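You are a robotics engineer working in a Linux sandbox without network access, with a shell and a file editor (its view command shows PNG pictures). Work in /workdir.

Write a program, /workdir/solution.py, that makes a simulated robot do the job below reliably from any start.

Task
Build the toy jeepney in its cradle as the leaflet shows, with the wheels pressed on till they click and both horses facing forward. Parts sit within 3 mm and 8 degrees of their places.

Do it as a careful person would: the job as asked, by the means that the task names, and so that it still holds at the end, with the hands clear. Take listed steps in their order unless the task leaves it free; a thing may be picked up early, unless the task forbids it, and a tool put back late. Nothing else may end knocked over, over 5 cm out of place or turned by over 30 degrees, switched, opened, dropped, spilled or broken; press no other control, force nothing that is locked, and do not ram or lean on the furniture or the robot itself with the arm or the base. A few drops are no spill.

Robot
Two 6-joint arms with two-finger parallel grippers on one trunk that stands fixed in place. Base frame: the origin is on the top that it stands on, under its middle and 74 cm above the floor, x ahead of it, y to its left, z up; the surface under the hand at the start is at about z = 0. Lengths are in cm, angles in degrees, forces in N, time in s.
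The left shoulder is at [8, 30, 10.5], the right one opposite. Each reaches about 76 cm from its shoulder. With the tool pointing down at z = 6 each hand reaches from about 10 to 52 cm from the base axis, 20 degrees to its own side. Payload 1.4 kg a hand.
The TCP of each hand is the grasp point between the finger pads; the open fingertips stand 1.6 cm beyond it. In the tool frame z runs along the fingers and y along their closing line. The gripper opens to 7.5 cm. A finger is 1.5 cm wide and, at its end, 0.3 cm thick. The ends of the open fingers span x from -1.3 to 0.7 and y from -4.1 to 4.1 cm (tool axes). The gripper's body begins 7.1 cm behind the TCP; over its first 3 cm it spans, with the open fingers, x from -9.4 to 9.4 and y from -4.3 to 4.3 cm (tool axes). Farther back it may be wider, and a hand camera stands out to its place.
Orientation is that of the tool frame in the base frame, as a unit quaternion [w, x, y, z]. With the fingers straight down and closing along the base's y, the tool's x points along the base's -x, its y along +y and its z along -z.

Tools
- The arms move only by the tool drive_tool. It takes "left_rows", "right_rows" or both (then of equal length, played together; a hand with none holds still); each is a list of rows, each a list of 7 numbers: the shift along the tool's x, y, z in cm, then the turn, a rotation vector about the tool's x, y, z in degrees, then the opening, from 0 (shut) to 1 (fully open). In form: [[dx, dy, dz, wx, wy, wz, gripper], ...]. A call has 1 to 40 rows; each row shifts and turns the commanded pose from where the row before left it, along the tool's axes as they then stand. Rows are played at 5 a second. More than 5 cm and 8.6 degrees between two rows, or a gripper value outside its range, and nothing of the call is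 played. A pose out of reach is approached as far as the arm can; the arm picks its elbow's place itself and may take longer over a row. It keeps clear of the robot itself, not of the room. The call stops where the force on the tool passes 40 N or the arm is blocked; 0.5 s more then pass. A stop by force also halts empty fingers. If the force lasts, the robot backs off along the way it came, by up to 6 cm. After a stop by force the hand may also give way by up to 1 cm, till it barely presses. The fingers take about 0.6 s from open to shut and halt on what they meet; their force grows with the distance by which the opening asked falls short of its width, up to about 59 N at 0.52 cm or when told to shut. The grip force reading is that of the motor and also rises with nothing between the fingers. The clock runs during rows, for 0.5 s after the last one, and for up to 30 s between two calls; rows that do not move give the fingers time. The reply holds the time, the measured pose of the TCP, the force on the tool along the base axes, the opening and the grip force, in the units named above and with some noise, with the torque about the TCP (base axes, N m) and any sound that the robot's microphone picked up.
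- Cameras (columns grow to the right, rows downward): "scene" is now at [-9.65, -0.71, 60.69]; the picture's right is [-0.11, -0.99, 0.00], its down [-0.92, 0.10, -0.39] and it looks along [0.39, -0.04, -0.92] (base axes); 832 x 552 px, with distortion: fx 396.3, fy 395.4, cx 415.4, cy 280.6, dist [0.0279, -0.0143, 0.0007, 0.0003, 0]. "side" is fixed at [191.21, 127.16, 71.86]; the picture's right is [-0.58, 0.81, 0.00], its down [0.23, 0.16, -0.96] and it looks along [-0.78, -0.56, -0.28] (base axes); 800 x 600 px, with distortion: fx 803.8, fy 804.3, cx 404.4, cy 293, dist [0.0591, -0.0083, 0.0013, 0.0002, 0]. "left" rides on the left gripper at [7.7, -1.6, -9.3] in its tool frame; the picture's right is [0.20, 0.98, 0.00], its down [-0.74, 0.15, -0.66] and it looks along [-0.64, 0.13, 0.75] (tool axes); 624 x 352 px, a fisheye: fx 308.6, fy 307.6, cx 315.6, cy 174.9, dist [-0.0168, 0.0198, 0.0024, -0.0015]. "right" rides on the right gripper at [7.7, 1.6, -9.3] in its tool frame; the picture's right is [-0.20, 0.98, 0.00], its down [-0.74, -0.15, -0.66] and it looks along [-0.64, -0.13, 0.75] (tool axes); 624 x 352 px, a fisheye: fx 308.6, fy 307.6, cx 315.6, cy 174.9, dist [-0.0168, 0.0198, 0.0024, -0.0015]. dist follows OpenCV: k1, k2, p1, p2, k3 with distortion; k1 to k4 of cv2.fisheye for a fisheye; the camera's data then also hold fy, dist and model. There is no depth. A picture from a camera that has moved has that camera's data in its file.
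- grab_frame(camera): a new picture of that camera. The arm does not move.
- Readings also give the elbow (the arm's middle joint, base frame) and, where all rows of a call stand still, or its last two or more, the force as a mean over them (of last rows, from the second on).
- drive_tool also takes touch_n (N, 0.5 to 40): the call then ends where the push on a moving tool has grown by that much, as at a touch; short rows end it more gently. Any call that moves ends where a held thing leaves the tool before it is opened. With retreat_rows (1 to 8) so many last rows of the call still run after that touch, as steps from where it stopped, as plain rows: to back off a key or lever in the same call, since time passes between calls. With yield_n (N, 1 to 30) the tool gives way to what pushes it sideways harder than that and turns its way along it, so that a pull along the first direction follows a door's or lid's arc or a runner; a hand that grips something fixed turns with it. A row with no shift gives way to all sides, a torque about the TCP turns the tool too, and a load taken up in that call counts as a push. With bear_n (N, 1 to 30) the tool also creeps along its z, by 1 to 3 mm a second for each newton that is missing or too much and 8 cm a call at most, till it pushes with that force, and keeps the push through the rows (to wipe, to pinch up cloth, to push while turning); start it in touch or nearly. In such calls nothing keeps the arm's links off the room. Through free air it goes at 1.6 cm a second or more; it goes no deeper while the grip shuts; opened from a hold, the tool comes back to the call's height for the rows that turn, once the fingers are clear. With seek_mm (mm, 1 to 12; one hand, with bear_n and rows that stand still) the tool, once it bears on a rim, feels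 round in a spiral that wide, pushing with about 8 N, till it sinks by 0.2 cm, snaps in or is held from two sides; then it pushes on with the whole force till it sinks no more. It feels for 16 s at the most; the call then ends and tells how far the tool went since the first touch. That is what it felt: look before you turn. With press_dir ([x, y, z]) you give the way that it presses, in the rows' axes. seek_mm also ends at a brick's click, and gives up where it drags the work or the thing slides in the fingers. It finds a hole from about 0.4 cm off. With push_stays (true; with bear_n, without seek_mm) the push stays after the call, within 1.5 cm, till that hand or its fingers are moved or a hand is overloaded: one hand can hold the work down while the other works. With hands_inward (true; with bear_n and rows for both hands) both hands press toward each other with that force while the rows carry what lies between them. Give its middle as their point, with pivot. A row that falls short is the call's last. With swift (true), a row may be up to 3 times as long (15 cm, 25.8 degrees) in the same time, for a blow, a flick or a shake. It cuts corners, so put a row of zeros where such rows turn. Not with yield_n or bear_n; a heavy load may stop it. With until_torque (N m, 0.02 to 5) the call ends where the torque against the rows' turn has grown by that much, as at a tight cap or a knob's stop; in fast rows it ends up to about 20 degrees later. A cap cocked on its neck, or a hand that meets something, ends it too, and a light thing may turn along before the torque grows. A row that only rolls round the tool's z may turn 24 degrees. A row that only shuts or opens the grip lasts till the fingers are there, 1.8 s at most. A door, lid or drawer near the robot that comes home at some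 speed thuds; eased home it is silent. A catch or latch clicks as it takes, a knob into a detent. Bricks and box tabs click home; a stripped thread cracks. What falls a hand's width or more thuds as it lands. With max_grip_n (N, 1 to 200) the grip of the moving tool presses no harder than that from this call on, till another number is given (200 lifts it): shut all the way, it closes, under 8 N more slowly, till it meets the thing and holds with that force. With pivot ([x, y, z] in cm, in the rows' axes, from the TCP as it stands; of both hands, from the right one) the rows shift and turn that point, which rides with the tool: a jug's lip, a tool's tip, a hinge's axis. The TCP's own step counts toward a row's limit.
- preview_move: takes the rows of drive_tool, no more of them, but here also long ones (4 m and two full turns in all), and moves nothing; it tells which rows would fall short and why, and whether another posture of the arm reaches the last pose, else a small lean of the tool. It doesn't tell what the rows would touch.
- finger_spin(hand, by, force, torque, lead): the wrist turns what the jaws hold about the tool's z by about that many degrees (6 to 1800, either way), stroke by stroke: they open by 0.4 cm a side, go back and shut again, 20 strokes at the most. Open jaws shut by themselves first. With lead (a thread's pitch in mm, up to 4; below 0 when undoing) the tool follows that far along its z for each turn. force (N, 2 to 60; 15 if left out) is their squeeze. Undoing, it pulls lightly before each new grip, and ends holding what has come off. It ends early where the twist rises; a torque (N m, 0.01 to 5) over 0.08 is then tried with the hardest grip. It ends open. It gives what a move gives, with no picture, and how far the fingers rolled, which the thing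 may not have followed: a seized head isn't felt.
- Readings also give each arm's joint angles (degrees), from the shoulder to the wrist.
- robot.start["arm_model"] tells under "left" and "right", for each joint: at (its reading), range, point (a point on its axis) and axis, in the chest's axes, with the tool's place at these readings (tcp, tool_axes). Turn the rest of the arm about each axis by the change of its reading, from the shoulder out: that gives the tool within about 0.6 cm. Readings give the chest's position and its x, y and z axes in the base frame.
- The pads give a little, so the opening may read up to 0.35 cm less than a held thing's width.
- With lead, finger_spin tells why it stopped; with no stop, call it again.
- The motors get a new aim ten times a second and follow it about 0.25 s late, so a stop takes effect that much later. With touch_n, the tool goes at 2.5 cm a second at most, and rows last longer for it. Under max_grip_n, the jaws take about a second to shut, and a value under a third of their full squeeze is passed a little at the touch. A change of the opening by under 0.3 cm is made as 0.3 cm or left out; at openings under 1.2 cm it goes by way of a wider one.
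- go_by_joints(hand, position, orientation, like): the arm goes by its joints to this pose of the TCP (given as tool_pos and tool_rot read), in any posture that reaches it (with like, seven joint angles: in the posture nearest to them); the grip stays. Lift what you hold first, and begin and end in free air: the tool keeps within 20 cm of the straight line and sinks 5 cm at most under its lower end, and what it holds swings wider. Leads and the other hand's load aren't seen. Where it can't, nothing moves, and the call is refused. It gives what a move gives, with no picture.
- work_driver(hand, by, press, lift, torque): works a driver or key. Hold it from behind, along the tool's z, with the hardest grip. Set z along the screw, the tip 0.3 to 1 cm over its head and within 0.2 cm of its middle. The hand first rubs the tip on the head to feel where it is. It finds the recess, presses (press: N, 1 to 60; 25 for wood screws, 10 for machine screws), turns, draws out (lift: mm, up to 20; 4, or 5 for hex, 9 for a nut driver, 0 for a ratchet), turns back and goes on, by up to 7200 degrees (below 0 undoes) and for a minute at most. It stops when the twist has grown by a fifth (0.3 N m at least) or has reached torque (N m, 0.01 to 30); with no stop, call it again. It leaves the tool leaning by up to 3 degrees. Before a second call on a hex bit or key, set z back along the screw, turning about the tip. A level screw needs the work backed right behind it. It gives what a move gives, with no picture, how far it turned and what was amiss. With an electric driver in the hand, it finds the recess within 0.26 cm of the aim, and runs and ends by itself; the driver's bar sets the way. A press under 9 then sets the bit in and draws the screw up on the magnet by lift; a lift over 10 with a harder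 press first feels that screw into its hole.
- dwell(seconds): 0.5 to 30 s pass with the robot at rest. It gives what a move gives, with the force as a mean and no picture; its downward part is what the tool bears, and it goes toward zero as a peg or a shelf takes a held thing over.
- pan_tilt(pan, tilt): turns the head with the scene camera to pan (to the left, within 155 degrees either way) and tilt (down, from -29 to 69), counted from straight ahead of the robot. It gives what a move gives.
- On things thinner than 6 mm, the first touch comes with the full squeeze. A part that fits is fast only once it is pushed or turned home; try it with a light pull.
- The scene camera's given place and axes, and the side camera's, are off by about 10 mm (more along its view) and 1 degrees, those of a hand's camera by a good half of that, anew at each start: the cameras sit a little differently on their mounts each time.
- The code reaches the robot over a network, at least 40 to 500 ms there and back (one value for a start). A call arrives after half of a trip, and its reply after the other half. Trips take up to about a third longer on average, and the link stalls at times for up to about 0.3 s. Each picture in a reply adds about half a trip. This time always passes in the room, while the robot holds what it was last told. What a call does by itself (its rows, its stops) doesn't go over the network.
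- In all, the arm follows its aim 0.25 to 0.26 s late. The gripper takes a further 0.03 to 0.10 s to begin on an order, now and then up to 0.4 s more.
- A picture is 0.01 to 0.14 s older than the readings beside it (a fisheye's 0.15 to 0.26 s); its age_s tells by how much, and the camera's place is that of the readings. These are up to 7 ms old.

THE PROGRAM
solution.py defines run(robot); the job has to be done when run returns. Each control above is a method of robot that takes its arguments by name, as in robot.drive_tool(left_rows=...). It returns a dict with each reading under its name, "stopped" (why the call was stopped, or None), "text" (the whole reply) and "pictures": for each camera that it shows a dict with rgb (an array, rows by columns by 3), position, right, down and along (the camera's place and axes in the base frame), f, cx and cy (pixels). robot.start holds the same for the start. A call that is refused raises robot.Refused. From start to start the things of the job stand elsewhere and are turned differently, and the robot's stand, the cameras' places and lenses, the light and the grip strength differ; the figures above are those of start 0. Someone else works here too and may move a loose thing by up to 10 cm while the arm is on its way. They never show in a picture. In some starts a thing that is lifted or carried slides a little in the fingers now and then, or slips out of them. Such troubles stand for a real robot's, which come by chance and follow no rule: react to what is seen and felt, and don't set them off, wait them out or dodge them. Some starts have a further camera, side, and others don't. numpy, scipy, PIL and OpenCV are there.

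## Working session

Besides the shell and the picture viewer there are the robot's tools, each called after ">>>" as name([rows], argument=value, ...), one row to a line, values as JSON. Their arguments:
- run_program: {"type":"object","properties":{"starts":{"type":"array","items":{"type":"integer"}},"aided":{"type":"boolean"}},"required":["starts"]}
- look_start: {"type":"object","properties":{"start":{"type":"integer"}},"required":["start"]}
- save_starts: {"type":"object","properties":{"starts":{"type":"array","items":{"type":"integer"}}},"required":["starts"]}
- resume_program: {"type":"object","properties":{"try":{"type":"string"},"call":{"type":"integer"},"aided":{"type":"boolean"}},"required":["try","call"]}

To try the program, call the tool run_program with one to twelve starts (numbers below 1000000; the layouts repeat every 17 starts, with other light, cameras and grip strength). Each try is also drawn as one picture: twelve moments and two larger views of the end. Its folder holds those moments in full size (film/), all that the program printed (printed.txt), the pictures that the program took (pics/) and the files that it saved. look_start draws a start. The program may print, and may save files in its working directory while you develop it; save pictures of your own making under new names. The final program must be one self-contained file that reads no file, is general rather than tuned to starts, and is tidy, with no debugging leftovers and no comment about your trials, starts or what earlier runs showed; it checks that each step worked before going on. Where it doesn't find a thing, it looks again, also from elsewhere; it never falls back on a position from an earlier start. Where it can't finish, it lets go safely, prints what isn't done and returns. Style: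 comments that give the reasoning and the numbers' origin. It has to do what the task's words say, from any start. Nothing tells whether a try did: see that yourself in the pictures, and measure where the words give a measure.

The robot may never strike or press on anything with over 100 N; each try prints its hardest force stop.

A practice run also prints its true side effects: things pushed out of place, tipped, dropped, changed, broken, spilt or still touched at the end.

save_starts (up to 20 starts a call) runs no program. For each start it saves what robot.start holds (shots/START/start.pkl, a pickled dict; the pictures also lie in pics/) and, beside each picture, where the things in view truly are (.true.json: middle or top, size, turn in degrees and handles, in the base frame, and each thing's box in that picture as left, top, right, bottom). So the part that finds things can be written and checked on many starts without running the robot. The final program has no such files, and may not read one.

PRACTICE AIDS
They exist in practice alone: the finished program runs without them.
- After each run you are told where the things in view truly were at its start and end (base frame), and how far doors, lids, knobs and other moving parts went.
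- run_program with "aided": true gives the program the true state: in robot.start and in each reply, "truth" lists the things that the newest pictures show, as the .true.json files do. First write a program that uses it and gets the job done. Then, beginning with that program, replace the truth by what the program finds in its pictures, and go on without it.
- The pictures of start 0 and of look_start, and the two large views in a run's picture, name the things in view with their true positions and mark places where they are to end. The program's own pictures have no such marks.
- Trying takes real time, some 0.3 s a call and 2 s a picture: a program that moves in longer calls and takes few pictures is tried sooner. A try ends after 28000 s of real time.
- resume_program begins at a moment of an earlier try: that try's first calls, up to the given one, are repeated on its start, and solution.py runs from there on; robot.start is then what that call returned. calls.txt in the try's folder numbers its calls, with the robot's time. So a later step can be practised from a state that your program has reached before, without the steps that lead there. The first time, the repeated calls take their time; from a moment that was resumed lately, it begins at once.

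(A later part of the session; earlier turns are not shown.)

```bash
cd /workdir && cat src/e_belief.py src/f_world.py
```

```text
# ----------------------------------------------------------------------------------------------
# Belief. One Kalman filter holds the arms' errors and the poses of all things. So every picture
# also calibrates the arm, and the doubt about "this part, seen from that slot" is always known.
# ----------------------------------------------------------------------------------------------
def spread(cm, degrees):
    return np.r_[np.broadcast_to(cm, 3), np.broadcast_to(degrees, 3) * DEG]


class Belief:
    SIZE = 200

    def __init__(self):
        self.cov, self.members, self.used = np.zeros((self.SIZE, self.SIZE)), [], 0

    def enrol(self, member, count):
        self.members.append(member)
        self.used += count
        return slice(self.used - count, self.used)

    def rewrite(self, slot, rows, noise):
        """The errors in `slot` become `rows` times the present errors, plus fresh noise."""
        self.cov[slot] = rows @ self.cov
        self.cov[:, slot] = self.cov @ rows.T
        self.cov[slot, slot] += noise

    def between(self, a, b):
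        """The pose of b in the frame of a, and how it depends on the errors."""
        (A, by_a), (B, by_b) = a.locate(), b.locate()
        T = inv(A) @ B
        return T, by_b - adjoint(inv(T)) @ by_a

    def doubt(self, rows):
        return rows @ self.cov @ rows.T

    def learn(self, rows, cov, step, info):
        """Takes in a fit that began with covariance `cov`, made `step` and brought `info`."""
        gain = self.cov @ rows.T
        change = gain @ np.linalg.solve(cov, step)
        self.cov -= gain @ np.linalg.solve(np.eye(len(step)) + info @ cov, info) @ gain.T
        self.cov = (self.cov + self.cov.T) / 2
        for member in self.members:
            member.nudge(change[member.slot])


class Thing:
    """A body whose pose is reckoned in its holder's frame: table (None), hand or other thing."""

    def __init__(self, belief, kind):
        self.belief, self.kind, self.shape = belief, kind, SHAPES.get(kind)
        self.slot = belief.enrol(self, 6)
        self.holder, self.local, self.last_place = None, None, None

    @property
    def known(self):
        return self.local is not None

    @property
    def pose(self):
        return self.local if self.holder is None else self.holder.pose @ self.local

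    def locate(self):
        T, rows = (np.eye(4), np.zeros((6, Belief.SIZE))) if self.holder is None else self.holder.locate()
        rows = adjoint(inv(self.local)) @ rows
        rows[:, self.slot] += np.eye(6)
        return T @ self.local, rows

    def nudge(self, step):
        if self.known:
            self.local = self.local @ twist(step)

    def noise(self, sigma):
        """The covariance, in its own axes, for these deviations along its holder's axes.
        A thing in a hand turns about the pads."""
        turn = adjoint(inv(self.local) @ shift(PAD if isinstance(self.holder, Hand) else self.local[:3, 3]))
        return turn @ np.diag(sigma ** 2) @ turn.T

    def put(self, holder, local, sigma):
        """Forgets what was known and starts afresh."""
        self.holder, self.local = holder, local
        self.belief.rewrite(self.slot, np.zeros((6, Belief.SIZE)), self.noise(sigma))

    def hand_to(self, holder, sigma):
        """Changes the holder; the thing stays where it is, within `sigma`."""
        self.local, rows = self.locate() if holder is None else self.belief.between(holder, self)
        self.holder = holder
        self.belief.rewrite(self.slot, rows, self.noise(sigma))

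    def lose(self):
        """It is no longer where it was; a search will begin there."""
        self.last_place, self.holder, self.local = self.pose[:3, 3], None, None

    def loosen(self, sigma):
        self.belief.cov[self.slot, self.slot] += self.noise(sigma)


class Hand:
    """Where the fingers truly are, given the joint readings. The errors are those of the joints'
    zeros, their sag under gravity, the arm's foot, and a rest that changes with the posture."""
    DRIFT = spread(0.08, 0.2)
    MASSES = np.array([1.3, 1.0, 0.7, 0.8]) * 0.098     # upper arm, forearm, wrist, hand; N m per cm

    def __init__(self, belief, model):
        self.belief, self.links = belief, Linkage(model)
        self.slot = belief.enrol(self, 24)
        self.errors, self.q, self.width = np.zeros(24), None, None
        zero, sag = np.full(6, 2.0 * DEG), np.array([0, 0.1, 0.15, 0.6, 0.6, 0.6]) * DEG
        belief.cov[self.slot, self.slot] = np.diag(np.r_[zero, sag, spread(0.2, 0.3), self.DRIFT] ** 2)

    def nudge(self, step):
        self.errors += step

    def stand_at(self, q, width):
        if self.q is not None and q is not self.q:
            kept = 0.98 * np.exp(-np.linalg.norm(q - self.q) / 0.5)
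            drift = slice(self.slot.stop - 6, self.slot.stop)
            self.errors[18:] *= kept
            self.belief.rewrite(drift, kept * np.eye(Belief.SIZE)[drift], np.diag(self.DRIFT ** 2) * (1 - kept ** 2))
        self.q, self.width = q, width

    def torques(self, q):
        T, joints, _ = self.links.forward(q + 1e-4 * np.eye(7, 6, -1))
        heights = np.c_[(joints[:, :2, 2] + joints[:, 1:3, 2]) / 2, joints[:, 3, 2], (T @ [1, 0, -9, 1])[:, 2]]
        return (heights[0] - heights[1:]) @ self.MASSES * 1e4

    def bias(self, q):
        return self.errors[:6] + self.errors[6:12] * self.torques(q)

    def pose_at(self, q):
        return twist(self.errors[12:18]) @ self.links.forward(q + self.bias(q))[0][0] @ twist(self.errors[18:])

    def postures(self, T):
        """Joint readings and their room for many true tool poses; good to a few millimetres."""
        return self.links.inverse(inv(twist(self.errors[12:18])) @ T, self.bias(self.q))

    def posture(self, T):
        """The same for one pose, but exact."""
        q, T = self.q, inv(twist(self.errors[12:18])) @ T @ inv(twist(self.errors[18:]))
        for _ in range(3):
            (q,), (room,) = self.links.inverse(T, self.bias(q))
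        return q, room

    @property
    def pose(self):
        return self.pose_at(self.q)

    @property
    def shape(self):
        return hand_shape(round(self.width, 2))

    def locate(self):
        T, by_joint = self.pose, self.links.jacobian(self.q + self.bias(self.q))
        rows = np.zeros((6, Belief.SIZE))
        rows[:, self.slot] = np.c_[by_joint, by_joint * self.torques(self.q), adjoint(inv(T)), np.eye(6)]
        return T, rows


# ----------------------------------------------------------------------------------------------
# The world: which things there are, finding them in pictures, and following them.
# ----------------------------------------------------------------------------------------------
Shot = collections.namedtuple("Shot", "hand q width view")

KEY_COLOUR = {"leaflet": PAPER, "chassis": BLACK, "left board": WOOD, "right board": WOOD, "roof": BLUE,
              "bonnet": RED, "bench": GREEN, "sign": YELLOW, "wheel": BLACK, "panel": YELLOW, "windscreen": RED,
              "horse": CHROME}
LOOK_ALIKE_TURNED = ("bench", "sign", "panel", "windscreen")     # by half a turn about z
ON_TABLE = spread((2, 2, 0.03), (0.2, 0.2, 12))
MODEL_ERROR = np.diag(spread(0.015, 0.1) ** 2)      # what no number of pictures averages out
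NUDGED = [spread((0.25, 0.25, 0.1), (1, 1, 2)), spread((1, 1, 0.3), (3, 3, 10))]
SLID = [spread((0.3, 0.02, 0.3), (0.5, 6, 0.5)), spread((0.8, 0.05, 0.8), (2, 20, 2))]
GOOD_SCORE = 0.35
# Small plain boxes fit on scraps of other things, so they have to fit better to count as found.
SCORE_TO_FIND = collections.defaultdict(lambda: 0.42, sign=0.62, bench=0.5)


def quaternion_pose(reading, name):
    return pose(Rotation.from_quat(np.roll(reading[name + "_tool_rot"], -1)).as_matrix(), reading[name + "_tool_pos"])


class World:
    def __init__(self, start):
        self.belief, self.things, self.hands = Belief(), [], {}
        for name in ("left", "right"):
            hand = self.hands[name] = Hand(self.belief, start["arm_model"][name])
            picture = start["pictures"][name]
            axes = Rotation.from_matrix(np.c_[picture["right"], picture["down"], picture["along"]]).as_matrix()
            hand.name, hand.lens, hand.finger_fits = name, Lens(picture), 0
            hand.camera = Thing(self.belief, "camera")
            hand.camera.put(hand, inv(quaternion_pose(start, name)) @ pose(axes, picture["position"]), spread(0.5, 0.6))
        self.fixtures = [(POLE, np.eye(4))] + [(FOOT, shift(hand.links.foot)) for hand in self.hands.values()]

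    def add(self, kind):
        self.things.append(Thing(self.belief, kind))
        return self.things[-1]

    def bodies(self, without=()):
        return self.fixtures + [(t.shape, t.pose) for t in self.things if t.known and t not in without]

    def on_table(self, places, margin):
        """The table surely spans the outline round all that stands on it."""
        corners = np.vstack([apply(T, shape.skin) for shape, T in self.bodies()])
        outline = cv2.convexHull(corners[corners[:, 2] < 1.5, :2].astype(np.float32))
        return np.array([cv2.pointPolygonTest(outline, (float(x), float(y)), True) > margin for x, y, _ in places])

    def scene(self, hand, without=()):
        """All that the hand's camera may see, in its frame."""
        to_camera, mount = inv(hand.camera.pose), inv(hand.camera.local)
        own = [(SLIDES, mount)] + [(hand.shape, mount)] * (hand not in without)
        return own + [(shape, to_camera @ T) for shape, T in self.bodies(without)]

    def match(self, shot, thing, more_doubt=0):
        shot.hand.stand_at(shot.q, shot.width)
        T, rows = self.belief.between(shot.hand.camera, thing)
        cov = self.belief.doubt(rows) + MODEL_ERROR + more_doubt
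        match = Match(shot.view, [(thing.shape, T)] + self.scene(shot.hand, [thing]), cov)
        match.rows, match.cov = rows, cov
        return match

    def track(self, shot, thing):
        """Corrects the belief by this picture. True if the thing is where it should be, False if
        it is not, None if the picture can't tell."""
        match = self.match(shot, thing)
        found = match.score > GOOD_SCORE and match.surprise < 6
        trace("track", self, shot, thing, match, found)
        if found:
            self.belief.learn(match.rows, match.cov, match.step, match.info)
        return found if match.length else None

    def follow(self, shot, thing):
        """Tracks a thing that may have been nudged, or may have slid in the fingers."""
        match = self.match(shot, thing)
        if match.length and (match.score < 0.55 or match.surprise > 4):
            sigmas = SLID if isinstance(thing.holder, Hand) else NUDGED
            score, k = max((self.match(shot, thing, thing.noise(sigma)).score, k) for k, sigma in enumerate(sigmas))
            if score > max(0.45, match.score + 0.1 * (match.surprise < 4)) - 0.02:
                thing.loosen(sigmas[k])
        return self.track(shot, thing)

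    def track_in(self, shots, thing):
        """Tracks a thing through several pictures, the clearest first; counts those that show it."""
        def clearness(shot):
            shot.hand.stand_at(shot.q, shot.width)
            scene = [(thing.shape, inv(shot.hand.camera.pose) @ thing.pose)] + self.scene(shot.hand, [thing])
            return Edges(shot.view, scene, 3, most=60).length
        return sum(bool(self.track(shot, thing)) for shot in sorted(shots, key=clearness, reverse=True)[:4])

    def blobs(self, shot, thing):
        """Patches of the thing's colour that nothing known accounts for: (merit, place on the table)."""
        hand, view, stride = shot.hand, shot.view, 2
        hand.stand_at(shot.q, shot.width)
        camera, classes = hand.camera.pose, view.classes[0][::stride, ::stride]
        colour = KEY_COLOUR[thing.kind]
        mask = classes[..., TABLE] < 100 if colour == CHROME else classes[..., colour] > 150
        if colour == YELLOW:
            mask &= classes[..., YELLOW] > classes[..., WOOD]
        pixels = np.c_[columns, rows] * stride
        rays = view.rays(pixels)
        down = -(rays @ camera[2, :3])
        distance = (camera[2, 3] - thing.shape.centre[2]) / np.maximum(down, 1e-3)
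        places = apply(camera, rays * distance[:, None])
        keep = np.flatnonzero(view.shows(pixels) & (np.linalg.norm(places[:, :2] - (25, 20), axis=1) < 85))
        expected = cast(self.scene(hand, [thing]), rays[keep])[2]
        keep = keep[(expected == TABLE) | ((expected == WOOD) & (colour not in (WOOD, CHROME)))]
        mask = np.zeros(mask.shape, np.uint8)
        mask[rows[keep], columns[keep]] = 1
        labels = cv2.connectedComponents(cv2.dilate(mask, np.ones((3, 3))))[1][rows[keep], columns[keep]]
        sides = np.sort(thing.shape.hi.max(0) - thing.shape.lo.min(0))
        for label in np.flatnonzero(np.bincount(labels) > 5):
            i = keep[labels == label]
            share = (distance[i] ** 2).sum() * (stride / view.focal[0]) ** 2 / (sides[1] * sides[2])
            if 0.08 < share < 2.5:
                yield np.sqrt(len(i)) * min(share, 0.8, 0.8 / share), np.median(places[i, :2], axis=0)

    def fit_at(self, shot, thing, shape, place, rests):
        """The best match for a thing that lies near `place` in one of these ways, turned anyhow."""
        shot.hand.stand_at(shot.q, shot.width)
        others, rng, tries = self.scene(shot.hand, [thing]), np.random.default_rng(0), []
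        (camera, by_camera), loose = shot.hand.camera.locate(), max(0.8, shape.radius / 5)
        for rest in rests:
            half_turn = thing.kind in LOOK_ALIKE_TURNED and rest[2, 2] > 0.9
            for yaw in np.arange(0, 180 if half_turn else 360, 30) * DEG:
                T = flat(*place, yaw) @ rest
                own = adjoint(pose(T[:3, :3].T))
                cov = own @ np.diag(spread((loose, loose, 0.1), (1, 1, 12)) ** 2) @ own.T
                cov += self.belief.doubt(adjoint(inv(T) @ camera) @ by_camera)
                step, merit, _ = rough_step(shot.view, [(shape, inv(camera) @ T)] + others, cov, rng)
                tries.append((merit, inv(camera) @ T @ twist(step), cov, rest))
        matches = []
        for _, T, cov, rest in sorted(tries, key=lambda t: -t[0])[:4]:
            match = Match(shot.view, [(shape, T)] + others, cov / 3)
            T = camera @ match.pose @ inv(rest)
            eye, middle = camera[:3, 3], camera[:3] @ match.pose @ [*shape.centre, 1]
            middle = eye + (middle - eye) * (eye[2] - apply(rest, shape.centre)[2]) / (eye[2] - middle[2])
            match.shot, match.lying = shot, flat(*middle[:2], yaw_of(T)) @ rest
            matches.append(match)
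        return max(matches, key=lambda match: match.evidence)

    def find(self, thing, shots, rests, shape=None, where=None):
        """Searches the pictures for a thing that lies on the table, at places that `where` allows.
        Gives the score of the find, or 0."""
        thing.local = None
        blobs = [(merit, k, place) for k, shot in enumerate(shots) for merit, place in self.blobs(shot, thing)
                 if where is None or where(place)]
        matches = []
        for _, k, place in sorted(blobs, key=lambda blob: -blob[0])[:8]:
            matches.append(self.fit_at(shots[k], thing, shape or thing.shape, place, rests))
            trace("fit", self, shots[k], thing, matches[-1], place)
            if sum(match.score > 0.5 for match in matches) > 1:
                break
        matches = [match for match in matches if match.score > SCORE_TO_FIND[thing.kind] and match.evidence > 1]
        best = max(matches, key=lambda match: match.evidence, default=None)
        if best is None:
            return 0
        thing.put(None, best.lying, ON_TABLE)
        best.shot.hand.stand_at(best.shot.q, best.shot.width)
        T, rows = self.belief.between(best.shot.hand.camera, thing)
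        cov, info = self.belief.doubt(rows) + MODEL_ERROR, best.info / 4
        step = np.linalg.solve(np.linalg.inv(cov) + info, info @ untwist(inv(T) @ best.pose))
        self.belief.learn(rows, cov, step, info)
        return best.score
```

```bash
cd /workdir && cat src/g_plan.py src/h_arm.py src/i_grips.py
```

```text
# ----------------------------------------------------------------------------------------------
# Room to move. The arm is a set of balls, and paths are sought among postures that keep clear.
# ----------------------------------------------------------------------------------------------
FAR = 4.0                           # clearances beyond this are of no interest
# The leaflet stands at the table's back edge; the wall rises there.
WALL_BEHIND = Shape([box(11, 60, -150, 150, 0, 100, ANY)])


@functools.lru_cache(maxsize=64)
def hand_balls(width, camera_side):
    """Rows of (x, y, z, radius) in the tool frame. The farther from the tips, the more to spare."""
    balls = []
    for z in (1.45, 1.05, 0.6, 0.1, -0.5, -1.2, -2.0, -3.0, -4.1, -5.4):
        back, inner, outer = (np.interp(-z, (-1.6, 6.0), v) for v in ((-0.8, -9.8), (0, 0.2), (0.29, 2.4)))
        r = (outer - inner) / 2
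        balls += [(x, s * (width / 2 + inner + r), z, r + 0.04 * (1.45 - z)) for s in SIDES
                  for x in np.linspace(back + 1.8 * r, 0.54 - r, 3 if z > -2.5 else 4)]
    slides = max(4.3, width / 2 + 2.6) - 1.2
    balls += [(x, y, -7.2, 1.7) for x in (-8.6, -5.9, -3.2, -0.5) for y in np.linspace(-slides, slides, 4)]
    balls += [(x, y, -8.6, 1.8) for x in (-8.1, -0.5) for y in (-3.1, 0, 3.1)]
    balls += [(-4.4, 0, z, 3.6) for z in (-11, -14, -17, -20)]
    balls += [(x, camera_side * (x + 1.5) / 5.8, -12.1 + 0.23 * x, 1.0) for x in (0.5, 2.3, 4.1, 5.9)]
    return np.array(balls + [(8.4, camera_side * 1.7, -10.2, 1.7)])


def arm_balls(hand, q, width, load=None):
    """Centres (postures x balls x 3) and radii of the whole arm; `load` is points in the tool frame."""
    T, joints, swing_axis = hand.links.forward(q + hand.bias(hand.q))
    balls = hand_balls(round(width, 1), np.sign(hand.camera.local[1, 3]))
    if load is not None:
        balls = np.vstack([balls, np.c_[load, np.zeros(len(load))]])
    centres = [balls[:, :3] @ T[:, :3, :3].transpose(0, 2, 1) + T[:, None, :3, 3],
               joints[:, 3:] + np.array([4, 7.5])[:, None] * swing_axis[:, None]]
    for link, shares in enumerate([(0.6, 0.8, 1), (0.2, 0.4, 0.6, 0.8, 1)]):
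        centres.append(joints[:, link, None] + np.array(shares)[:, None] * np.diff(joints, axis=1)[:, link, None])
    return apply(twist(hand.errors[12:18]), np.concatenate(centres, 1)), np.r_[balls[:, 3], 3.8, 3.8, [5.0] * 8]


def gaps(P, radii, bodies):
    """How far balls stay from the bodies."""
    gap = np.full(len(P), FAR)
    lo, hi = P.min(0) - FAR - radii.max(), P.max(0) + FAR + radii.max()
    for shape, T in bodies:
        centre = apply(T, shape.centre)
        if (centre + shape.radius < lo).any() or (centre - shape.radius > hi).any():
            continue
        local = apply(inv(T), P)
        outside = np.abs(local - shape.centre) - (shape.hi.max(0) - shape.centre)
        near = np.flatnonzero(np.maximum(np.maximum(outside[:, 0], outside[:, 1]), outside[:, 2]) - radii < gap)
        for part in np.array_split(near, len(near) // 4000 + 1):
            gap[part] = np.minimum(gap[part], shape.distance(local[part]) - radii[part])
    return gap


class Space:
    """Where one arm may go at this opening, with the thing that it holds, among the other things."""

    def __init__(self, world, hand, width, without=(), other_parked=False):
        held = [thing for thing in world.things if thing.known and thing.holder is hand and thing not in without]
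        self.hand, self.width = hand, width
        self.load = apply(held[0].local, held[0].shape.skin) if held else None
        self.bodies = world.bodies([*without, *held])
        self.bodies += [(WALL_BEHIND, t.pose) for t in world.things if t.known and t.kind == "leaflet"]
        other = next(h for h in world.hands.values() if h is not hand)
        centres, radii = arm_balls(other, (other.parking if other_parked else other.q)[None], OPEN)
        self.other = cKDTree(centres[0, radii > 0.9])

    def clearance(self, q):
        centres, radii = arm_balls(self.hand, np.atleast_2d(q), self.width, self.load)
        gap = gaps(centres.reshape(-1, 3), np.tile(radii, len(centres)), self.bodies).reshape(len(centres), -1)
        big = radii > 0.9
        to_other = self.other.query(centres[:, big], distance_upper_bound=15)[0] - radii[big] - 5
        return np.c_[gap, to_other, centres[..., 2] - radii].min(1)

    def exits(self, q):
        """Postures through which to leave q: raised, drawn back along the fingers, or folded up."""
        T = self.hand.pose_at(q)
        inward = unit((self.hand.links.foot - T[:3, 3]) * (1, 1, 0))
        poses = [shift(up * UP + back * inward) @ T for up in (2.5, 6, 11) for back in (0, up / 2)]
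        poses += [T @ shift(0, 0, -back) for back in (4, 9)]
        raised, room = self.hand.postures(np.array(poses))
        folded = [np.r_[q[0], np.array(arm) * DEG, 0, q[5]] for arm in ((0, 85, 78), (-20, 90, 80), (-37, 104, 82))]
        return [*raised[room > 0.02], *folded]

    def route(self, start, goal, margin=1.2):
        """Postures close together from start to goal, and their clearances; None if there is no way.
        Near either end, the margin shrinks to what that end has."""
        ends = np.array([start, goal])
        at_ends, places = self.clearance(ends), self.hand.links.forward(ends)[0][:, :3, 3]

        @functools.lru_cache(maxsize=None)
        def leg(i, j):
            q = np.linspace(nodes[i], nodes[j], int(cost[i, j] / 1.5) + 2)
            away = np.linalg.norm(self.hand.links.forward(q)[0][:, None, :3, 3] - places, axis=2)
            need = np.minimum(margin, (at_ends - 0.1 + 0.2 * away).min(1))
            if self.hand.links.room(q).min() < min(0, self.hand.links.room(ends).min()) - 0.01:
                return None
            if (self.clearance(q[::4]) < need[::4]).any():
                return None
            clear = self.clearance(q)
            return (q, clear) if (clear >= need).all() else None

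        nodes = np.array([start, goal, *self.exits(start), *self.exits(goal)])
        for extra in (0, 60):
            rng = np.random.default_rng(0)
            more = nodes[rng.integers(len(nodes), size=extra)] + rng.normal(0, 0.35, (extra, 6))
            nodes = np.vstack([nodes, more[self.hand.links.room(more) > 0.03]])
            nodes = np.vstack([ends, nodes[2:][self.clearance(nodes[2:]) > min(margin, at_ends.min())]])
            leg.cache_clear()
            cost = np.linalg.norm((nodes[:, None] - nodes) * (45, 45, 35, 25, 20, 15), axis=2) + 2
            while True:
                total, before = dijkstra(cost, indices=1, return_predecessors=True)
                if np.isinf(total[0]):
                    break
                i, legs = 0, []
                while i != 1 and leg(i, before[i]):
                    legs.append(leg(i, before[i]))
                    i = before[i]
                if i == 1:
                    return [np.concatenate(part) for part in zip(*legs)]
                cost[i, before[i]] = cost[before[i], i] = np.inf
        return None


# ----------------------------------------------------------------------------------------------
# Driving an arm.
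# ----------------------------------------------------------------------------------------------
class Setback(Exception):
    """A step did not work out; the caller looks again and makes a new plan."""


def between_poses(A, B, cm, degrees):
    """Poses from A (left out) to B in a straight line, in steps no greater than these."""
    step = untwist(inv(A) @ B)
    count = int(max(np.linalg.norm(step[:3]) / cm, np.linalg.norm(step[3:]) / (degrees * DEG))) + 1
    return [A @ twist(step * (k + 1) / count) for k in range(count)]


class Arm:
    """Rows move the commanded pose, which is not read back: it is reckoned here."""
    GIVE = np.array([0.2, 0.2, 0.2, 3.0, 3.0, 3.0]) * DEG / 100     # how the joints yield, per N cm

    def __init__(self, robot, world, hand):
        self.robot, self.world, self.hand, self.name = robot, world, hand, hand.name
        self.read(robot.start)
        self.command, self.opening, self.held_width = self.reading, OPEN, 0

    def read(self, reply):
        self.reply, self.reading = reply, quaternion_pose(reply, self.name)
        self.q, self.width = self.hand.links.inverse(self.reading)[0][0], reply[self.name + "_width"]
        self.to_present()

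    def to_present(self):
        self.hand.stand_at(self.q, self.width)

    @property
    def load(self):
        return next((thing for thing in self.world.things if thing.known and thing.holder is self.hand), None)

    def play(self, poses, **options):
        """One row for each pose (of the readings), and a row at rest. Tells why it stopped, if so."""
        path = [self.command]
        for T in [*poses, None]:
            path += between_poses(path[-1], path[-1] if T is None else T, 4.95, 8.5)
        steps = [untwist(inv(A) @ B) for A, B in zip(path, path[1:])]
        rows = [[*map(float, np.r_[step[:3], step[3:] / DEG]), float(self.opening / OPEN)] for step in steps]
        for k in range(0, len(rows), 40):
            self.read(self.robot.drive_tool(**{self.name + "_rows": rows[k:k + 40]}, **options))
            stopped = self.reply["stopped"]
            self.command = self.reading if stopped else path[min(k + 40, len(rows))]
            trace("play", self, rows[k:k + 40], options)
            if self.load and self.width < self.held_width / 2:
                self.load.lose()
                raise Setback("a part slipped out of the fingers")
            if stopped:
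                return stopped
        return None

    def open_to(self, width):
        self.opening = min(width, OPEN)
        self.play([self.command] * 2)

    def glide(self, T, pace=1.0, **options):
        """Goes straight to a true pose at `pace` cm a row. The command keeps its present lead over
        the reading, which makes up for the joints' sag."""
        q, room = self.hand.posture(T)
        if room < -2 * DEG:
            raise Setback("out of reach")
        goal = self.hand.links.forward(q)[0][0] @ inv(self.reading) @ self.command
        return self.play(between_poses(self.command, goal, pace, 4 * pace), **options)

    def miss(self, T):
        """How far (cm) the fingers are from a true pose; a turn counts at 5 cm of lever."""
        step = untwist(inv(self.hand.pose) @ T)
        return np.linalg.norm(step[:3]) + 5 * np.linalg.norm(step[3:])

    def settle(self, T, within=0.08):
        """Friction leaves the arm up to 2 mm short; a second or third go makes that up."""
        for _ in range(3):
            if self.miss(T) > within and self.glide(T):
                raise Setback("the arm was stopped")

    def lean(self, force, attitude):
        """Makes the pads push with this force (N, base axes) on what they touch. The wrist yields
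        by some 10 degrees under 25 N, so the command leads by that much, and the tool keeps its
        `attitude` (a reading). One call gets most of the way there."""
        links, R = self.hand.links, self.reading[:3, :3]
        more = R.T @ (force + self.reply[self.name + "_ft_force"])
        upright = untwist(shift(PAD) @ pose(R.T @ attitude[:3, :3]) @ shift(-PAD))
        by_joint = links.jacobian(self.q)
        lead = np.linalg.solve(by_joint, upright) + self.GIVE * (by_joint.T @ np.r_[more, np.cross(PAD, more)])
        goal = links.forward(links.inverse(self.command)[0][0] + lead)[0][0]
        return self.play(between_poses(self.command, goal, 0.6, 2))

    def relax(self):
        """Takes the command's lead back, so that the tool no longer pushes."""
        self.play(between_poses(self.command, self.reading, 1.2, 4))

    def travel(self, goal, opening=None):
        """Goes to a posture by a free way, the slower the nearer it passes things."""
        widest = max(self.width, opening or 0)
        found = Space(self.world, self.hand, widest).route(self.q, goal)
        if found is None:
            raise Setback("no free way")
        q, clear = found
        T = self.hand.links.forward(q)[0]
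        lengths = np.linalg.norm(np.diff(T[:, :3, 3], axis=0), axis=1)
        angles = Rotation.from_matrix(T[:-1, :3, :3].transpose(0, 2, 1) @ T[1:, :3, :3]).magnitude()
        pace = np.clip(0.3 + 0.2 * np.minimum(clear[:-1], clear[1:]), 0.3, 1)
        rows = np.r_[0, np.cumsum(np.maximum(lengths / 4.6, angles / (7.8 * DEG)) / pace + 1e-6)]
        marks = np.linspace(0, rows[-1], int(rows[-1]) + 2)[1:]
        self.opening = self.opening if opening is None else min(opening, OPEN)
        if self.play(self.hand.links.forward(np.stack([np.interp(marks, rows, joint) for joint in q.T], 1))[0]):
            raise Setback("the arm was stopped")
        if np.linalg.norm(untwist(inv(self.reading) @ self.command) / spread(1.5, 3)) > 1:
            self.command = self.reading     # in free air the lead is small; so the reckoning was off

    def shoot(self):
        picture = self.robot.grab_frame(camera=self.name)["pictures"][self.name]
        return Shot(self.hand, self.q, self.width, View(picture))


# ----------------------------------------------------------------------------------------------
# Grips. A grip is the tool's pose in a part's frame. Grips that differ only by a turn under
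# which the part looks the same form a family: any member may take it and any other set it down.
# ----------------------------------------------------------------------------------------------
# Per kind: closing axis, width there, and pairs of (where the pads go, extra cost).
FACES = {
    "wheel": [(0, 4.36, [((0, 0.15, 0), 0), ((0, 0.5, 0), 1.0)])],
    "bench": [(1, 1.5, [((0, 0, 1.65), 0), ((-2.2, 0, 1.65), 0.5), ((-4.2, 0, 1.65), 1.5)])],
    "bonnet": [(1, 5.46, [((0, 0, 2.2), 0), ((-2, 0, 2.3), 0.7), ((2, 0, 2.3), 0.7)])],
    "roof": [(1, 3.86, [((1.3, 0, 2.15), 0), ((-1.2, 0, 2.15), 0.3)])],
    "panel": [(1, 0.66, [((x, 0, 5.0), (x / 5) ** 2) for x in (0, -3.6, 3.6, -6.6, 6.6)])],
    "windscreen": [(0, 0.66, [((0, y, 5.0), abs(y) / 4) for y in (0, -2.3, 2.3)]), (1, 6.06, [((0, 0, 4.6), 0.8)])],
    "sign": [(0, 0.66, [((0, 0, 1.7), 0)]), (1, 5.12, [((0, 0, 1.7), 0.8)])],
    "horse": [(1, 0.58, [((-0.05, 0, 1.95), 0), ((-0.9, 0, 2.6), 1.0)])],
}
STAND_OFF = 4.5     # cm along the fingers from which a grip is begun, and to which the hand leaves
SPARE_TO_TAKE, SPARE_TO_LEAVE = 1.2, 0.7    # cm that the fingers open beyond the part's width
LIFT = 1.5 * UP     # frees a part from any slot or peg, with 0.7 cm to spare

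# A place for a part: its pose in a holder's frame (None: the table), and the shift that frees it.
Seat = collections.namedtuple("Seat", "holder local way_out")


def seat_pose(seat, out=0.0):
    """The part's pose in the seat, or that share of the way out of it."""
    T = shift(out * seat.way_out) @ seat.local
    return T if seat.holder is None else seat.holder.pose @ T


def same_looking_turns(kind):
    if kind == "wheel":
        return np.array([pose(rot([0, a, 0])) for a in np.arange(0, 360, 10) * DEG])
    return np.array([np.eye(4)] + [flat(0, 0, np.pi)] * (kind in ("bench", "sign")))


class Grips:
    def __init__(self, kind):
        rows, shape = [], SHAPES[kind]
        for (axis, width, spots), sign in itertools.product(FACES[kind], SIDES):
            closing = sign * np.eye(3)[axis]
            down = np.c_[np.cross(closing, -UP), closing, -UP]
            balls = hand_balls(round(min(width + 0.6, OPEN), 1), 0)
            for (spot, cost), tilt in itertools.product(spots, np.arange(-170, 181, 10) * DEG):
                T = pose(down @ rot([0, tilt, 0]), spot) @ shift(-PAD)
                if (shape.distance(apply(T, balls[:, :3])) > balls[:, 3] - 0.05).all():
                    family = len(rows)
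                    rows += [(turn @ T, width, cost, family) for turn in same_looking_turns(kind)]
        self.pose, self.width, self.cost, self.family = map(np.array, zip(*rows))

    def best_in_family(self, costs):
        """For each grip (last axis), the least cost among the members of its family."""
        first, size = np.unique(self.family, return_counts=True)
        return np.repeat(np.minimum.reduceat(costs, first, axis=-1), size, axis=-1)


grips_of = functools.lru_cache(maxsize=None)(Grips)


def about_pad(degrees):
    return shift(PAD) @ pose(rot(np.array(degrees) * DEG)) @ shift(-PAD)


def pose_costs(world, hand, X, openings, way_out, without):
    """The cost (inf: impossible) of working at tool poses X: the hand has to come and go along its
    fingers at that opening, and to make the shift `way_out`. Upright and roomy is cheap."""
    cost, openings = np.full(len(X), np.inf), np.minimum(np.broadcast_to(openings, len(X)), OPEN)
    space = Space(world, hand, OPEN, without, other_parked=True)
    possible = (X[:, 2, 2] < -0.3) & (hand.postures(X)[1] > 1.5 * DEG)
    for space.width in np.unique(openings[possible]):
        i = np.flatnonzero(possible & (openings == space.width))
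        clear, room = np.full(len(X), FAR), np.full(len(X), np.inf)
        for stage in (X, X @ shift(0, 0, -STAND_OFF), X @ shift(0, 0, -STAND_OFF / 2), shift(way_out) @ X):
            if len(i):
                q, to_limits = hand.postures(stage[i])
                clear[i], room[i] = np.minimum(clear[i], space.clearance(q)), np.minimum(room[i], to_limits)
                i = i[(clear[i] > 0) & (room[i] > 1.5 * DEG)]
        cost[i] = 2 * (np.arccos(np.clip(-X[i, 2, 2], -1, 1)) ** 2 + ramp(room[i], 12 * DEG, 0) ** 2 +
                       ramp(clear[i], 0.6, 0) ** 2)
    return cost
```

```bash
cd /workdir && cat src/j_planner.py src/k_scout.py src/l_builder.py
```

```text
# ----------------------------------------------------------------------------------------------
# Planning the next move of a part: straight to its seat, or by way of a stop on the table.
# ----------------------------------------------------------------------------------------------
Move = collections.namedtuple("Move", "cost part hand grip width skew seat")

# Beyond the reach of a square grip, the fingers may close askew (degrees about the tool's x and z):
# a free part then turns into line with the pads. A slot allows little of that.
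SKEWS = sorted(((abs(x) * 1.5 + abs(z)) / 5, (x, 0, z)) for x in (0, -8, 8, -16, 16) for z in (0, -10, 10, -20, 20, -35, 35))
SKEW_IN_SLOT, STOP_COST = 4.5, 5


def way_out_on_table(seat):
    return seat.way_out if seat.holder is None else seat.holder.pose[:3, :3] @ seat.way_out


class Planner:
    def __init__(self, world, part, without=()):
        self.world, self.part, self.without = world, part, [part, *without]
        self.grips, self.hands = grips_of(part.kind), list(world.hands.values())

    def costs(self, hand, poses, spare, way_out=LIFT, only=None, skew=(0, 0, 0)):
        """Costs (poses x grips) of the chosen grips on the part at each of these poses."""
        i = np.flatnonzero(np.ones(len(self.grips.cost)) if only is None else only)
        X = np.reshape(poses, (-1, 1, 4, 4)) @ self.grips.pose[i] @ about_pad(skew)
        cost = np.full((len(X), len(self.grips.cost)), np.inf)
        if len(i):
            cost[:, i] = pose_costs(self.world, hand, X.reshape(-1, 4, 4), np.tile(self.grips.width[i] + spare, len(X)),
                                    way_out, self.without).reshape(len(X), -1)
        return cost

    @functools.lru_cache(maxsize=4)
    def takes(self, hand):
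        """For each grip, the cost of taking the part where it is, and the skew that this needs."""
        cost, skews = np.full(len(self.grips.cost), np.inf), np.zeros((len(self.grips.cost), 3))
        for extra, skew in SKEWS[:1] if self.part.kind == "wheel" else SKEWS:
            if extra <= SKEW_IN_SLOT or self.part.holder is None:
                new = self.costs(hand, self.part.pose, SPARE_TO_TAKE, only=cost > extra + self.grips.cost, skew=skew)[0]
                new += extra + self.grips.cost
                skews[new < cost], cost = skew, np.minimum(cost, new)
        return cost, skews

    def leaves(self, hand, seat):
        """For each grip, the cost of setting the part into the seat with it."""
        return self.grips.best_in_family(self.costs(hand, seat_pose(seat), SPARE_TO_LEAVE, way_out_on_table(seat))[0])

    def move(self, cost, hand, k, seat):
        return Move(cost, self.part, hand, self.grips.pose[k], self.grips.width[k], about_pad(self.takes(hand)[1][k]), seat)

    def direct(self, seat):
        totals = [(self.takes(hand)[0] + self.leaves(hand, seat), hand) for hand in self.hands]
        total, hand = min(totals, key=lambda pair: pair[0].min())
        return self.move(total.min(), hand, total.argmin(), seat)

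    def cheapest(self, cost, count=8):
        """Marks the grips of the few cheapest families."""
        cost = self.grips.best_in_family(cost)
        families = self.grips.family[np.argsort(cost)[:np.isfinite(cost).sum()]]
        return np.isin(self.grips.family, list(dict.fromkeys(families))[:count])

    def by_way_of_stop(self, seat, keep_off=()):
        """The first of two moves, with a stop on the table where the part gets a better grip."""
        leaves = {hand: self.leaves(hand, seat) + self.grips.cost for hand in self.hands}
        first = min(self.hands, key=lambda hand: self.takes(hand)[0].min())
        second = min(self.hands, key=lambda hand: leaves[hand].min())
        take, leave = self.takes(first)[0], leaves[second]
        stops = self.table_stops([first, second], keep_off)
        if np.isinf(take.min() + leave.min()) or not len(stops):
            return self.move(np.inf, first, 0, None)
        down = take + self.grips.best_in_family(self.costs(first, stops, SPARE_TO_TAKE, only=self.cheapest(take, 16)))
        onward = leave + self.costs(second, stops, SPARE_TO_TAKE, only=self.cheapest(leave))
        total = down + onward.min(1, keepdims=True) + STOP_COST
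        stop, k = np.unravel_index(total.argmin(), total.shape)
        return self.move(total.min(), first, k, Seat(None, stops[stop], LIFT))

    def table_stops(self, hands, keep_off=(), count=14):
        """Poses for the part on bare table."""
        world, bodies = self.world, self.world.bodies([self.part])
        spots = np.array([(x, y, 1.0) for x in np.arange(-30, 70, 4) for y in np.arange(-50, 100, 4)])
        spots = spots[world.on_table(spots, 3)]
        elbow_room = cKDTree(np.vstack([apply(T, shape.skin) for shape, T in bodies])).query(spots)[0]
        merit = np.minimum(elbow_room, 12)
        for hand in hands:      # the hand works best 25 to 42 cm from its foot
            merit -= 0.5 * np.maximum(np.abs(np.linalg.norm(spots - hand.links.foot, axis=1) - 33.5) - 8.5, 0)
        merit[gaps(spots, np.zeros(len(spots)), bodies) < 2.5] = -np.inf
        for place in keep_off:
            merit[np.linalg.norm(spots[:, :2] - place[:2], axis=1) < 12 + self.part.shape.radius] = -np.inf
        rest = resting(self.part.kind, (90, 0, 0) if self.part.kind == "wheel" else (0, 0, 0))
        stops = np.array([flat(*spots[k, :2], yaw) @ rest for k in np.argsort(-merit)[:count] if np.isfinite(merit[k])
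                          for yaw in np.arange(0, 360, 20) * DEG]).reshape(-1, 4, 4)
        skin = self.part.shape.skin[::3]
        return stops[[gaps(apply(T, skin), np.zeros(len(skin)), bodies).min() > 2 for T in stops]]

    def next_move(self, seat):
        move = self.direct(seat)
        return move if move.cost < STOP_COST + 2 else min(move, self.by_way_of_stop(seat), key=lambda move: move.cost)


# ----------------------------------------------------------------------------------------------
# Looking for things.
# ----------------------------------------------------------------------------------------------
FOLDED = np.array([-20, 88, 79, 0]) * DEG       # shoulder to swing, with the hand high and near its foot
IN_SLOT = spread((0.08, 0.08, 0.02), (1, 1, 2))
# The ways (rotation vectors, degrees) in which a part can lie on the table; upright comes first.
RESTS = collections.defaultdict(lambda: [(0, 0, 0)], {
    "wheel": [(90, 0, 0), (-90, 0, 0), (0, 0, 0)], "sign": [(0, 0, 0), (0, 90, 0)]})


class Scout:
    """The arms, all the things, and the ways of finding out where these are."""

    def __init__(self, robot):
        self.world = World(robot.start)
        self.arms = {hand: Arm(robot, self.world, hand) for hand in self.world.hands.values()}
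        self.left, self.right = self.arms.values()
        self.chassis = self.world.add("chassis")
        self.boards = {side: self.world.add(name + " board") for side, name in ((1, "left"), (-1, "right"))}
        self.leaflet = self.world.add("leaflet")
        self.loose = [self.world.add(kind) for kind in ("roof", "bonnet", "bench", "bench", "sign")]
        self.roof, self.bonnet, *self.benches, self.sign = self.loose
        # Only the left board carries a windscreen.
        self.stock = {side: [self.world.add(kind) for kind, _, _ in board_slots(side)[:5 if side > 0 else 4]]
                      for side in SIDES}

    def survey(self):
        """The left camera sweeps the table from high up, and all things are sought in its pictures.
        The fingers show in them too, open and nearly shut, which tells how the camera sits."""
        world, shots = self.world, []
        for arm in (self.right, self.left):
            arm.travel(np.r_[arm.q[0], FOLDED, arm.q[5]])
        for slew in (78, 56, 34, 12, -10, -32, -54, -72):
            self.left.travel(np.array([slew, -18, 84, 80, 10, 95]) * DEG, OPEN if slew > 20 else 1.2)
            shots.append(self.left.shoot())
        for k in (2, 3, 1, 4):
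            world.track(shots[k], self.left.hand)
        scores = {thing: self.find_in(shots, thing) for thing in (self.chassis, *self.boards.values(), self.leaflet, *self.loose)}
        for arm in self.arms.values():
            arm.hand.parking = self.parking(arm)
        for thing, score in scores.items():
            if thing is not self.leaflet and score < (0.75 if thing is self.sign else 0.5):
                self.search(thing, () if thing.known else shots)

    def parking(self, arm):
        """A folded posture that points away from all the work."""
        q = np.array([np.r_[slew, FOLDED, 0] for slew in np.arange(-135, 136, 15) * DEG])
        work = np.array([thing.pose[:3, 3] for thing in self.world.things if thing.known] +
                        [other.links.foot for other in self.arms if other is not arm.hand])
        away = cKDTree(work).query(arm.hand.links.forward(q)[0][:, :3, 3] * (1, 1, 0))[0]
        return q[np.argmax(np.minimum(away, 35) + 10 * Space(self.world, arm.hand, OPEN).clearance(q) - np.abs(q[:, 0]))]

    def use(self, hand):
        """Gives the arm of that hand, with the other one out of its way."""
        for other in self.arms.values():
            if other.hand is not hand and np.abs(other.q - other.hand.parking).max() > 0.1:
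                other.travel(other.hand.parking)
        return self.arms[hand]

    def find_in(self, shots, thing, near=None):
        """Seeks a thing afresh in these pictures, anywhere or near a place. Gives the score."""
        side = next((side for side, board in self.boards.items() if board is thing), 0)

        def where(place):
            if side and self.chassis.known and side * apply(inv(self.chassis.pose), [*place, 0])[1] < 0:
                return False
            return near is None or np.linalg.norm(place - near[:2]) < 16
        rests = [resting(thing.kind, turn) for turn in RESTS[thing.kind]]
        score = self.world.find(thing, shots, rests, stocked_board(side) if side else None, where)
        if score and side:
            for part, (_, T, _) in zip(self.stock[side], board_slots(side)):
                part.put(thing, T, IN_SLOT)
        if score and thing in self.loose and self.may_lean(thing):
            thing.loosen(spread((0.3, 0.3, 0.5), (8, 8, 2)))
        if score:
            self.world.track_in(shots, thing)
        for arm in self.arms.values():
            arm.to_present()
        return score

    def may_lean(self, thing):
        """A thing that seems to touch another may lie on it."""
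        skin = apply(thing.pose, thing.shape.skin)
        return gaps(skin, np.zeros(len(skin)), self.world.bodies([thing])).min() < 0.5

    def vantage(self, place, without=(), eyes=()):
        """An arm and a posture with a clear view of the place, from elsewhere than these `eyes`."""
        options, bodies = [], self.world.bodies(without)
        aim = np.array([0, -np.sin(12 * DEG), np.cos(12 * DEG)])      # the fingers fill the lower half
        for hand, arm in self.arms.items():
            slew = np.arctan2(*(place - hand.links.foot)[1::-1])
            q = np.array([(slew, 0, np.pi / 2, (90 - lean) * DEG, 0, roll * DEG)
                          for lean in (-25, -5, 15, 35, 55) for roll in (-100, -60, -25, 0, 25, 60, 100)])
            cameras = np.tile(hand.links.forward(q)[0] @ hand.camera.local, (4, 1, 1))
            distance, sight = np.repeat([20, 25, 32, 42], len(q)), cameras[:, :3, :3] @ aim
            cameras[:, :3, 3] = place - distance[:, None] * sight
            q, room = hand.postures(cameras @ inv(hand.camera.local))
            clear = Space(self.world, hand, OPEN, other_parked=True).clearance(q)
            hidden = cast([(shape, shift(-place) @ T) for shape, T in bodies], -sight)[0] < distance
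            cost = distance / 8 + 5 * (1 + sight[:, 2]) + 0.4 * np.abs(q - arm.q).sum(1) + 20 * hidden
            cost += sum(6 * ramp(sight @ unit(place - eye), 0.8, 1) for eye in eyes) + 2 * (arm is self.right)
            options += [(cost[k], len(options) + k, arm, q[k]) for k in np.flatnonzero((room > 0.05) & (clear > 3.5))]
        if not options:
            raise Setback("no view of the place")
        return min(options, key=lambda option: option[0])[2:]

    def view(self, place, without=(), eyes=()):
        """A picture of the place, in which the fingers and the chassis have been tracked."""
        arm, q = self.vantage(place, without, eyes)
        self.use(arm.hand).travel(q, None if arm.load else OPEN)
        shot = arm.shoot()
        self.world.track(shot, arm.hand)
        for landmark in (self.chassis, *self.boards.values()):
            if landmark.known:
                self.world.track(shot, landmark)
        trace("look", self, shot, (), {})
        return shot

    def shown(self, shot, places):
        """Which of the places a picture shows, from near enough to find a small part there."""
        shot.hand.stand_at(shot.q, shot.width)
        seen, scene = apply(inv(shot.hand.camera.pose), places), self.world.scene(shot.hand)
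        self.arms[shot.hand].to_present()
        distance = np.linalg.norm(seen, axis=1)
        return shot.view.shows(shot.view.project(seen), 25) & (distance < 55) & (cast(scene, unit(seen))[0] > distance - 2)

    def search(self, thing, shots=()):
        """Looks closely where the thing was, then wherever no picture has shown yet, nearest first."""
        if thing.known:
            thing.lose()
        grid = np.array([(x, y, 1.5) for x in range(-25, 71, 6) for y in range(-45, 96, 6)])
        places = grid[self.world.on_table(grid, -12)]
        start = places.mean(0) if thing.last_place is None else thing.last_place * (1, 1, 0) + (0, 0, 1.5)
        places = np.vstack([start, places[np.argsort(np.linalg.norm(places - start, axis=1))]])
        unseen, eyes = np.ones(len(places), bool), []
        for shot in shots:
            unseen &= ~self.shown(shot, places)
        for _ in range(16):
            k = unseen.argmax()
            unseen[k] = False
            try:
                shot = self.view(places[k], eyes=eyes[-1:])
            except Setback:
                continue
            eyes.append(shot.hand.camera.pose[:3, 3])
            if self.find_in([shot], thing) and self.confirm(thing, shot):
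                return
            unseen = unseen & ~self.shown(shot, places)
            unseen |= not unseen.any()
        raise Setback(f"the {thing.kind} was not found")

    def confirm(self, thing, shot):
        """A find counts if it was seen well and whole, or else if a look from elsewhere bears it out."""
        middle, eye = apply(thing.pose, thing.shape.centre), shot.hand.camera.pose[:3, 3]
        corners = apply(inv(shot.hand.camera.pose) @ thing.pose, thing.shape.skin)
        whole = shot.view.shows(shot.view.project(corners), 10).all() and np.linalg.norm(middle - eye) < 30
        if whole and self.world.match(shot, thing).score > 0.62 and not self.may_lean(thing):
            return True
        second = self.view(middle, [thing], [eye])
        if self.find_in([second], thing, middle):
            self.world.track(shot, thing)
        for arm in self.arms.values():
            arm.to_present()
        return thing.known

    def look(self, arm, *things):
        """Takes a picture and follows the things and what holds them. Tells which ones it showed."""
        shot, found = arm.shoot(), {}
        self.world.track(shot, arm.hand)
        for thing in (*things, self.chassis):
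            chain = [thing]
            while isinstance(chain[0].holder, Thing):
                chain.insert(0, chain[0].holder)
            found.update({link: self.world.follow(shot, link) for link in chain if link not in found})
        trace("look", self, shot, things, found)
        return found


# ----------------------------------------------------------------------------------------------
# The work.
# ----------------------------------------------------------------------------------------------
JUST_GRIPPED = spread((0.15, 0.03, 0.15), (0.7, 3, 0.7))    # the pads fix a part only across them
CARRIED = spread((0.1, 0.005, 0.1), (0.1, 2, 0.1))
TOUCHED = spread((0.06, 0.06, 0.01), (0.1, 0.1, 0.4))       # the play of the chassis in its cradle
# Offsets (cm) tried in turn when a part lands on a rim; slots leave about 0.12 cm each way.
HOPS = [(0, 0), (0, 0), (0.16, 0), (-0.16, 0), (0, 0.14), (0, -0.14), (0.3, 0), (-0.3, 0)]


class Builder(Scout):

    # ---- Taking a part ----

    def sight(self, arm, part):
        if self.look(arm, part)[part] is False:
            part.lose()
            raise Setback(f"the {part.kind} is not where it was")

    def pick(self, move):
        arm, part, opening = self.use(move.hand), move.part, move.width + SPARE_TO_TAKE

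        def aim(back):
            return part.pose @ move.grip @ move.skew @ shift(0, 0, -back)
        if np.trace(self.world.belief.doubt(self.world.belief.between(arm.hand, part)[1])[:3, :3]) > 0.4 ** 2:
            q, room = arm.hand.posture(shift(5 * UP) @ aim(STAND_OFF))
            if room > 0:
                arm.travel(q, max(opening, 4))
                self.look(arm, part)
        arm.travel(arm.hand.posture(aim(STAND_OFF))[0], opening)
        self.sight(arm, part)
        if arm.miss(aim(STAND_OFF)) > 2.5:
            raise Setback(f"the {part.kind} has been moved")
        arm.settle(aim(STAND_OFF), 0.4)
        arm.glide(aim(STAND_OFF / 2))
        self.sight(arm, part)
        arm.settle(aim(STAND_OFF / 2), 0.25)
        if arm.glide(aim(0), 0.6) or arm.miss(aim(0)) > 0.8:
            arm.glide(aim(STAND_OFF))
            raise Setback(f"something is in the way of the {part.kind}")
        reached = inv(aim(0)) @ arm.hand.pose
        arm.open_to(0)
        trace("gripped", self, arm, move)
        if abs(arm.width - move.width + 0.1) > 0.4:
            arm.open_to(opening)
            arm.glide(aim(STAND_OFF))
            raise Setback(f"the fingers did not close on the {part.kind}")
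        arm.held_width = arm.width
        askew = spread((0.1, 0, 0.1), (0, 4, 0)) * np.linalg.norm(rotvec(move.skew[:3, :3])) / (15 * DEG)
        part.put(arm.hand, shift(-reached[:3, 3] * (1, 0, 1)) @ inv(move.grip), JUST_GRIPPED + askew)
        if np.linalg.norm(arm.reply[arm.name + "_ft_force"]) > 8:
            arm.relax()
        arm.glide(shift(LIFT) @ arm.hand.pose, 0.5)
        self.look(arm, part)

    # ---- Setting it in its place ----

    def turned_to_suit(self, arm, seat):
        """The seat, with the held part turned the way that suits the hand best; None if none does."""
        part = arm.load
        turns = same_looking_turns(part.kind)
        cost = pose_costs(self.world, arm.hand, seat_pose(seat) @ turns @ inv(part.local),
                          arm.width + SPARE_TO_LEAVE, way_out_on_table(seat), [part])
        return seat._replace(local=seat.local @ turns[cost.argmin()]) if np.isfinite(cost.min()) else None

    def place(self, arm, seat):
        part, watch = arm.load, [arm.load] + [seat.holder] * (seat.holder is not None)
        way, depth = unit(way_out_on_table(seat)), 1.0 if part.kind == "wheel" else 0.75

        def aim(gap, hop=(0, 0)):
            """The tool's pose with the part `gap` cm short of its seat."""
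            sight = unit(np.cross(way, np.cross(seat_pose(seat)[:3, 3] - arm.hand.camera.pose[:3, 3], way)))
            return shift(gap * way + hop[0] * sight + hop[1] * np.cross(way, sight)) @ seat_pose(seat) @ inv(part.local)

        def short():
            return (part.pose - seat_pose(seat))[:3, 3] @ way
        arm.travel(arm.hand.posture(shift(0.8 * UP) @ aim(depth + 1))[0])
        part.loosen(CARRIED)
        self.look(arm, *watch)
        if seat.holder is None:
            arm.glide(aim(0.6), 0.7)
            arm.settle(aim(0.6), 0.15)
            arm.glide(aim(-0.05), 0.25)
            return
        for hop in HOPS:
            arm.glide(aim(depth + 0.4, hop), 0.5)
            self.look(arm, *watch)
            arm.settle(aim(depth + 0.35, hop), 0.1)
            trace("hover", self, arm, seat)
            arm.glide(aim(depth - 0.45, hop), 0.2)
            trace("seated", self, arm, seat)
            if short() < depth - 0.2:
                if part.kind == "wheel":
                    if self.press(arm, -way):
                        return
                else:
                    arm.glide(aim(-0.08, hop), 0.2)
                    trace("seated", self, arm, seat)
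                    if short() < 0.2:
                        return
            arm.relax()
            arm.glide(shift((depth + 0.4 - short()) * way) @ arm.hand.pose, 0.4)
            part.loosen(CARRIED)
            seat.holder.loosen(TOUCHED)
        raise Setback(f"the {part.kind} does not go into its place")

    def press(self, arm, way):
        """Pushes a wheel along its axle, harder and harder, until it is heard to click."""
        attitude, clicked = arm.reading, "snap" in arm.reply["text"]
        for newtons in (7, 12, 17, 22, 27, 32):
            if clicked or arm.lean(newtons * way, attitude):
                break
            clicked = "snap" in arm.reply["text"]
            trace("press", newtons, untwist(inv(attitude) @ arm.reading) / spread(1, 1))
        clicked |= "snap" in arm.reply["text"]
        arm.relax()
        return clicked

    def release(self, arm, seat):
        """Lets go, draws back, and tells whether the part is seen to sit in its seat."""
        part = arm.load
        part.hand_to(seat.holder, spread(0.08, 1.5))
        if seat.holder is not None:
            seat.holder.loosen(TOUCHED)
        arm.open_to(arm.width + SPARE_TO_LEAVE + 0.1)
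        arm.glide(arm.hand.pose @ shift(0, 0, -STAND_OFF), 0.8)
        seen = self.look(arm, part)[part]
        trace("left", self, part, seat)
        if seen is False:
            part.lose()
        return part.known and np.abs(untwist(inv(seat_pose(seat)) @ part.pose) / spread(0.4, 7)).max() < 1

    def mount(self, part, seat):
        fresh = False
        for _ in range(8):
            try:
                arm = next((arm for arm in self.arms.values() if arm.load is part), None)
                if arm is None:
                    if not part.known or (part.holder is None and not fresh):
                        self.search(part)
                    move = Planner(self.world, part).next_move(seat)
                    trace("move", self, move)
                    if np.isinf(move.cost):
                        raise Setback("no plan")
                    self.pick(move)
                    arm = self.arms[move.hand]
                turned = self.turned_to_suit(arm, move.seat)
                if turned is None:
                    raise Setback("this grip does not suit the place")
                self.place(arm, turned)
                fresh = self.release(arm, turned)
                if fresh and move.seat is seat:
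                    return
            except Setback as setback:
                trace("SETBACK", str(setback))
                if str(setback).startswith(("no plan", "this grip")) or "does not go" in str(setback):
                    raise
        raise Setback("too many tries")

    def steps(self):
        """The leaflet's steps: each part with its seat."""
        def on(holder, x, y, z):
            return Seat(holder, shift(x, y, z), LIFT)
        chassis, stock = self.chassis, self.stock
        steps = [(stock[side][k], Seat(chassis, flat(x, side * 5.05, (1 - side) * np.pi / 2, AXLE_Z), np.array([0, side * 1.5, 0])))
                 for side in (1, -1) for k, x in enumerate(AXLES_X)]
        steps += [(bench, on(chassis, 5.7, side * 1.95, DECK)) for bench, side in zip(self.benches, SIDES)]
        steps += [(stock[1][4], on(chassis, -4.41, 0, DECK)), (self.bonnet, on(chassis, -8.7, 0, DECK))]
        steps += [(stock[side][2], on(chassis, 4.2, side * 3.54, DECK)) for side in SIDES]
        steps += [(self.roof, on(chassis, 3.3, 0, 10.41)), (self.sign, on(self.roof, -7.25, 0, 1.16))]
        return steps + [(stock[side][3], on(self.bonnet, -1.79, side * 1.6, 3.31)) for side in SIDES]
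```

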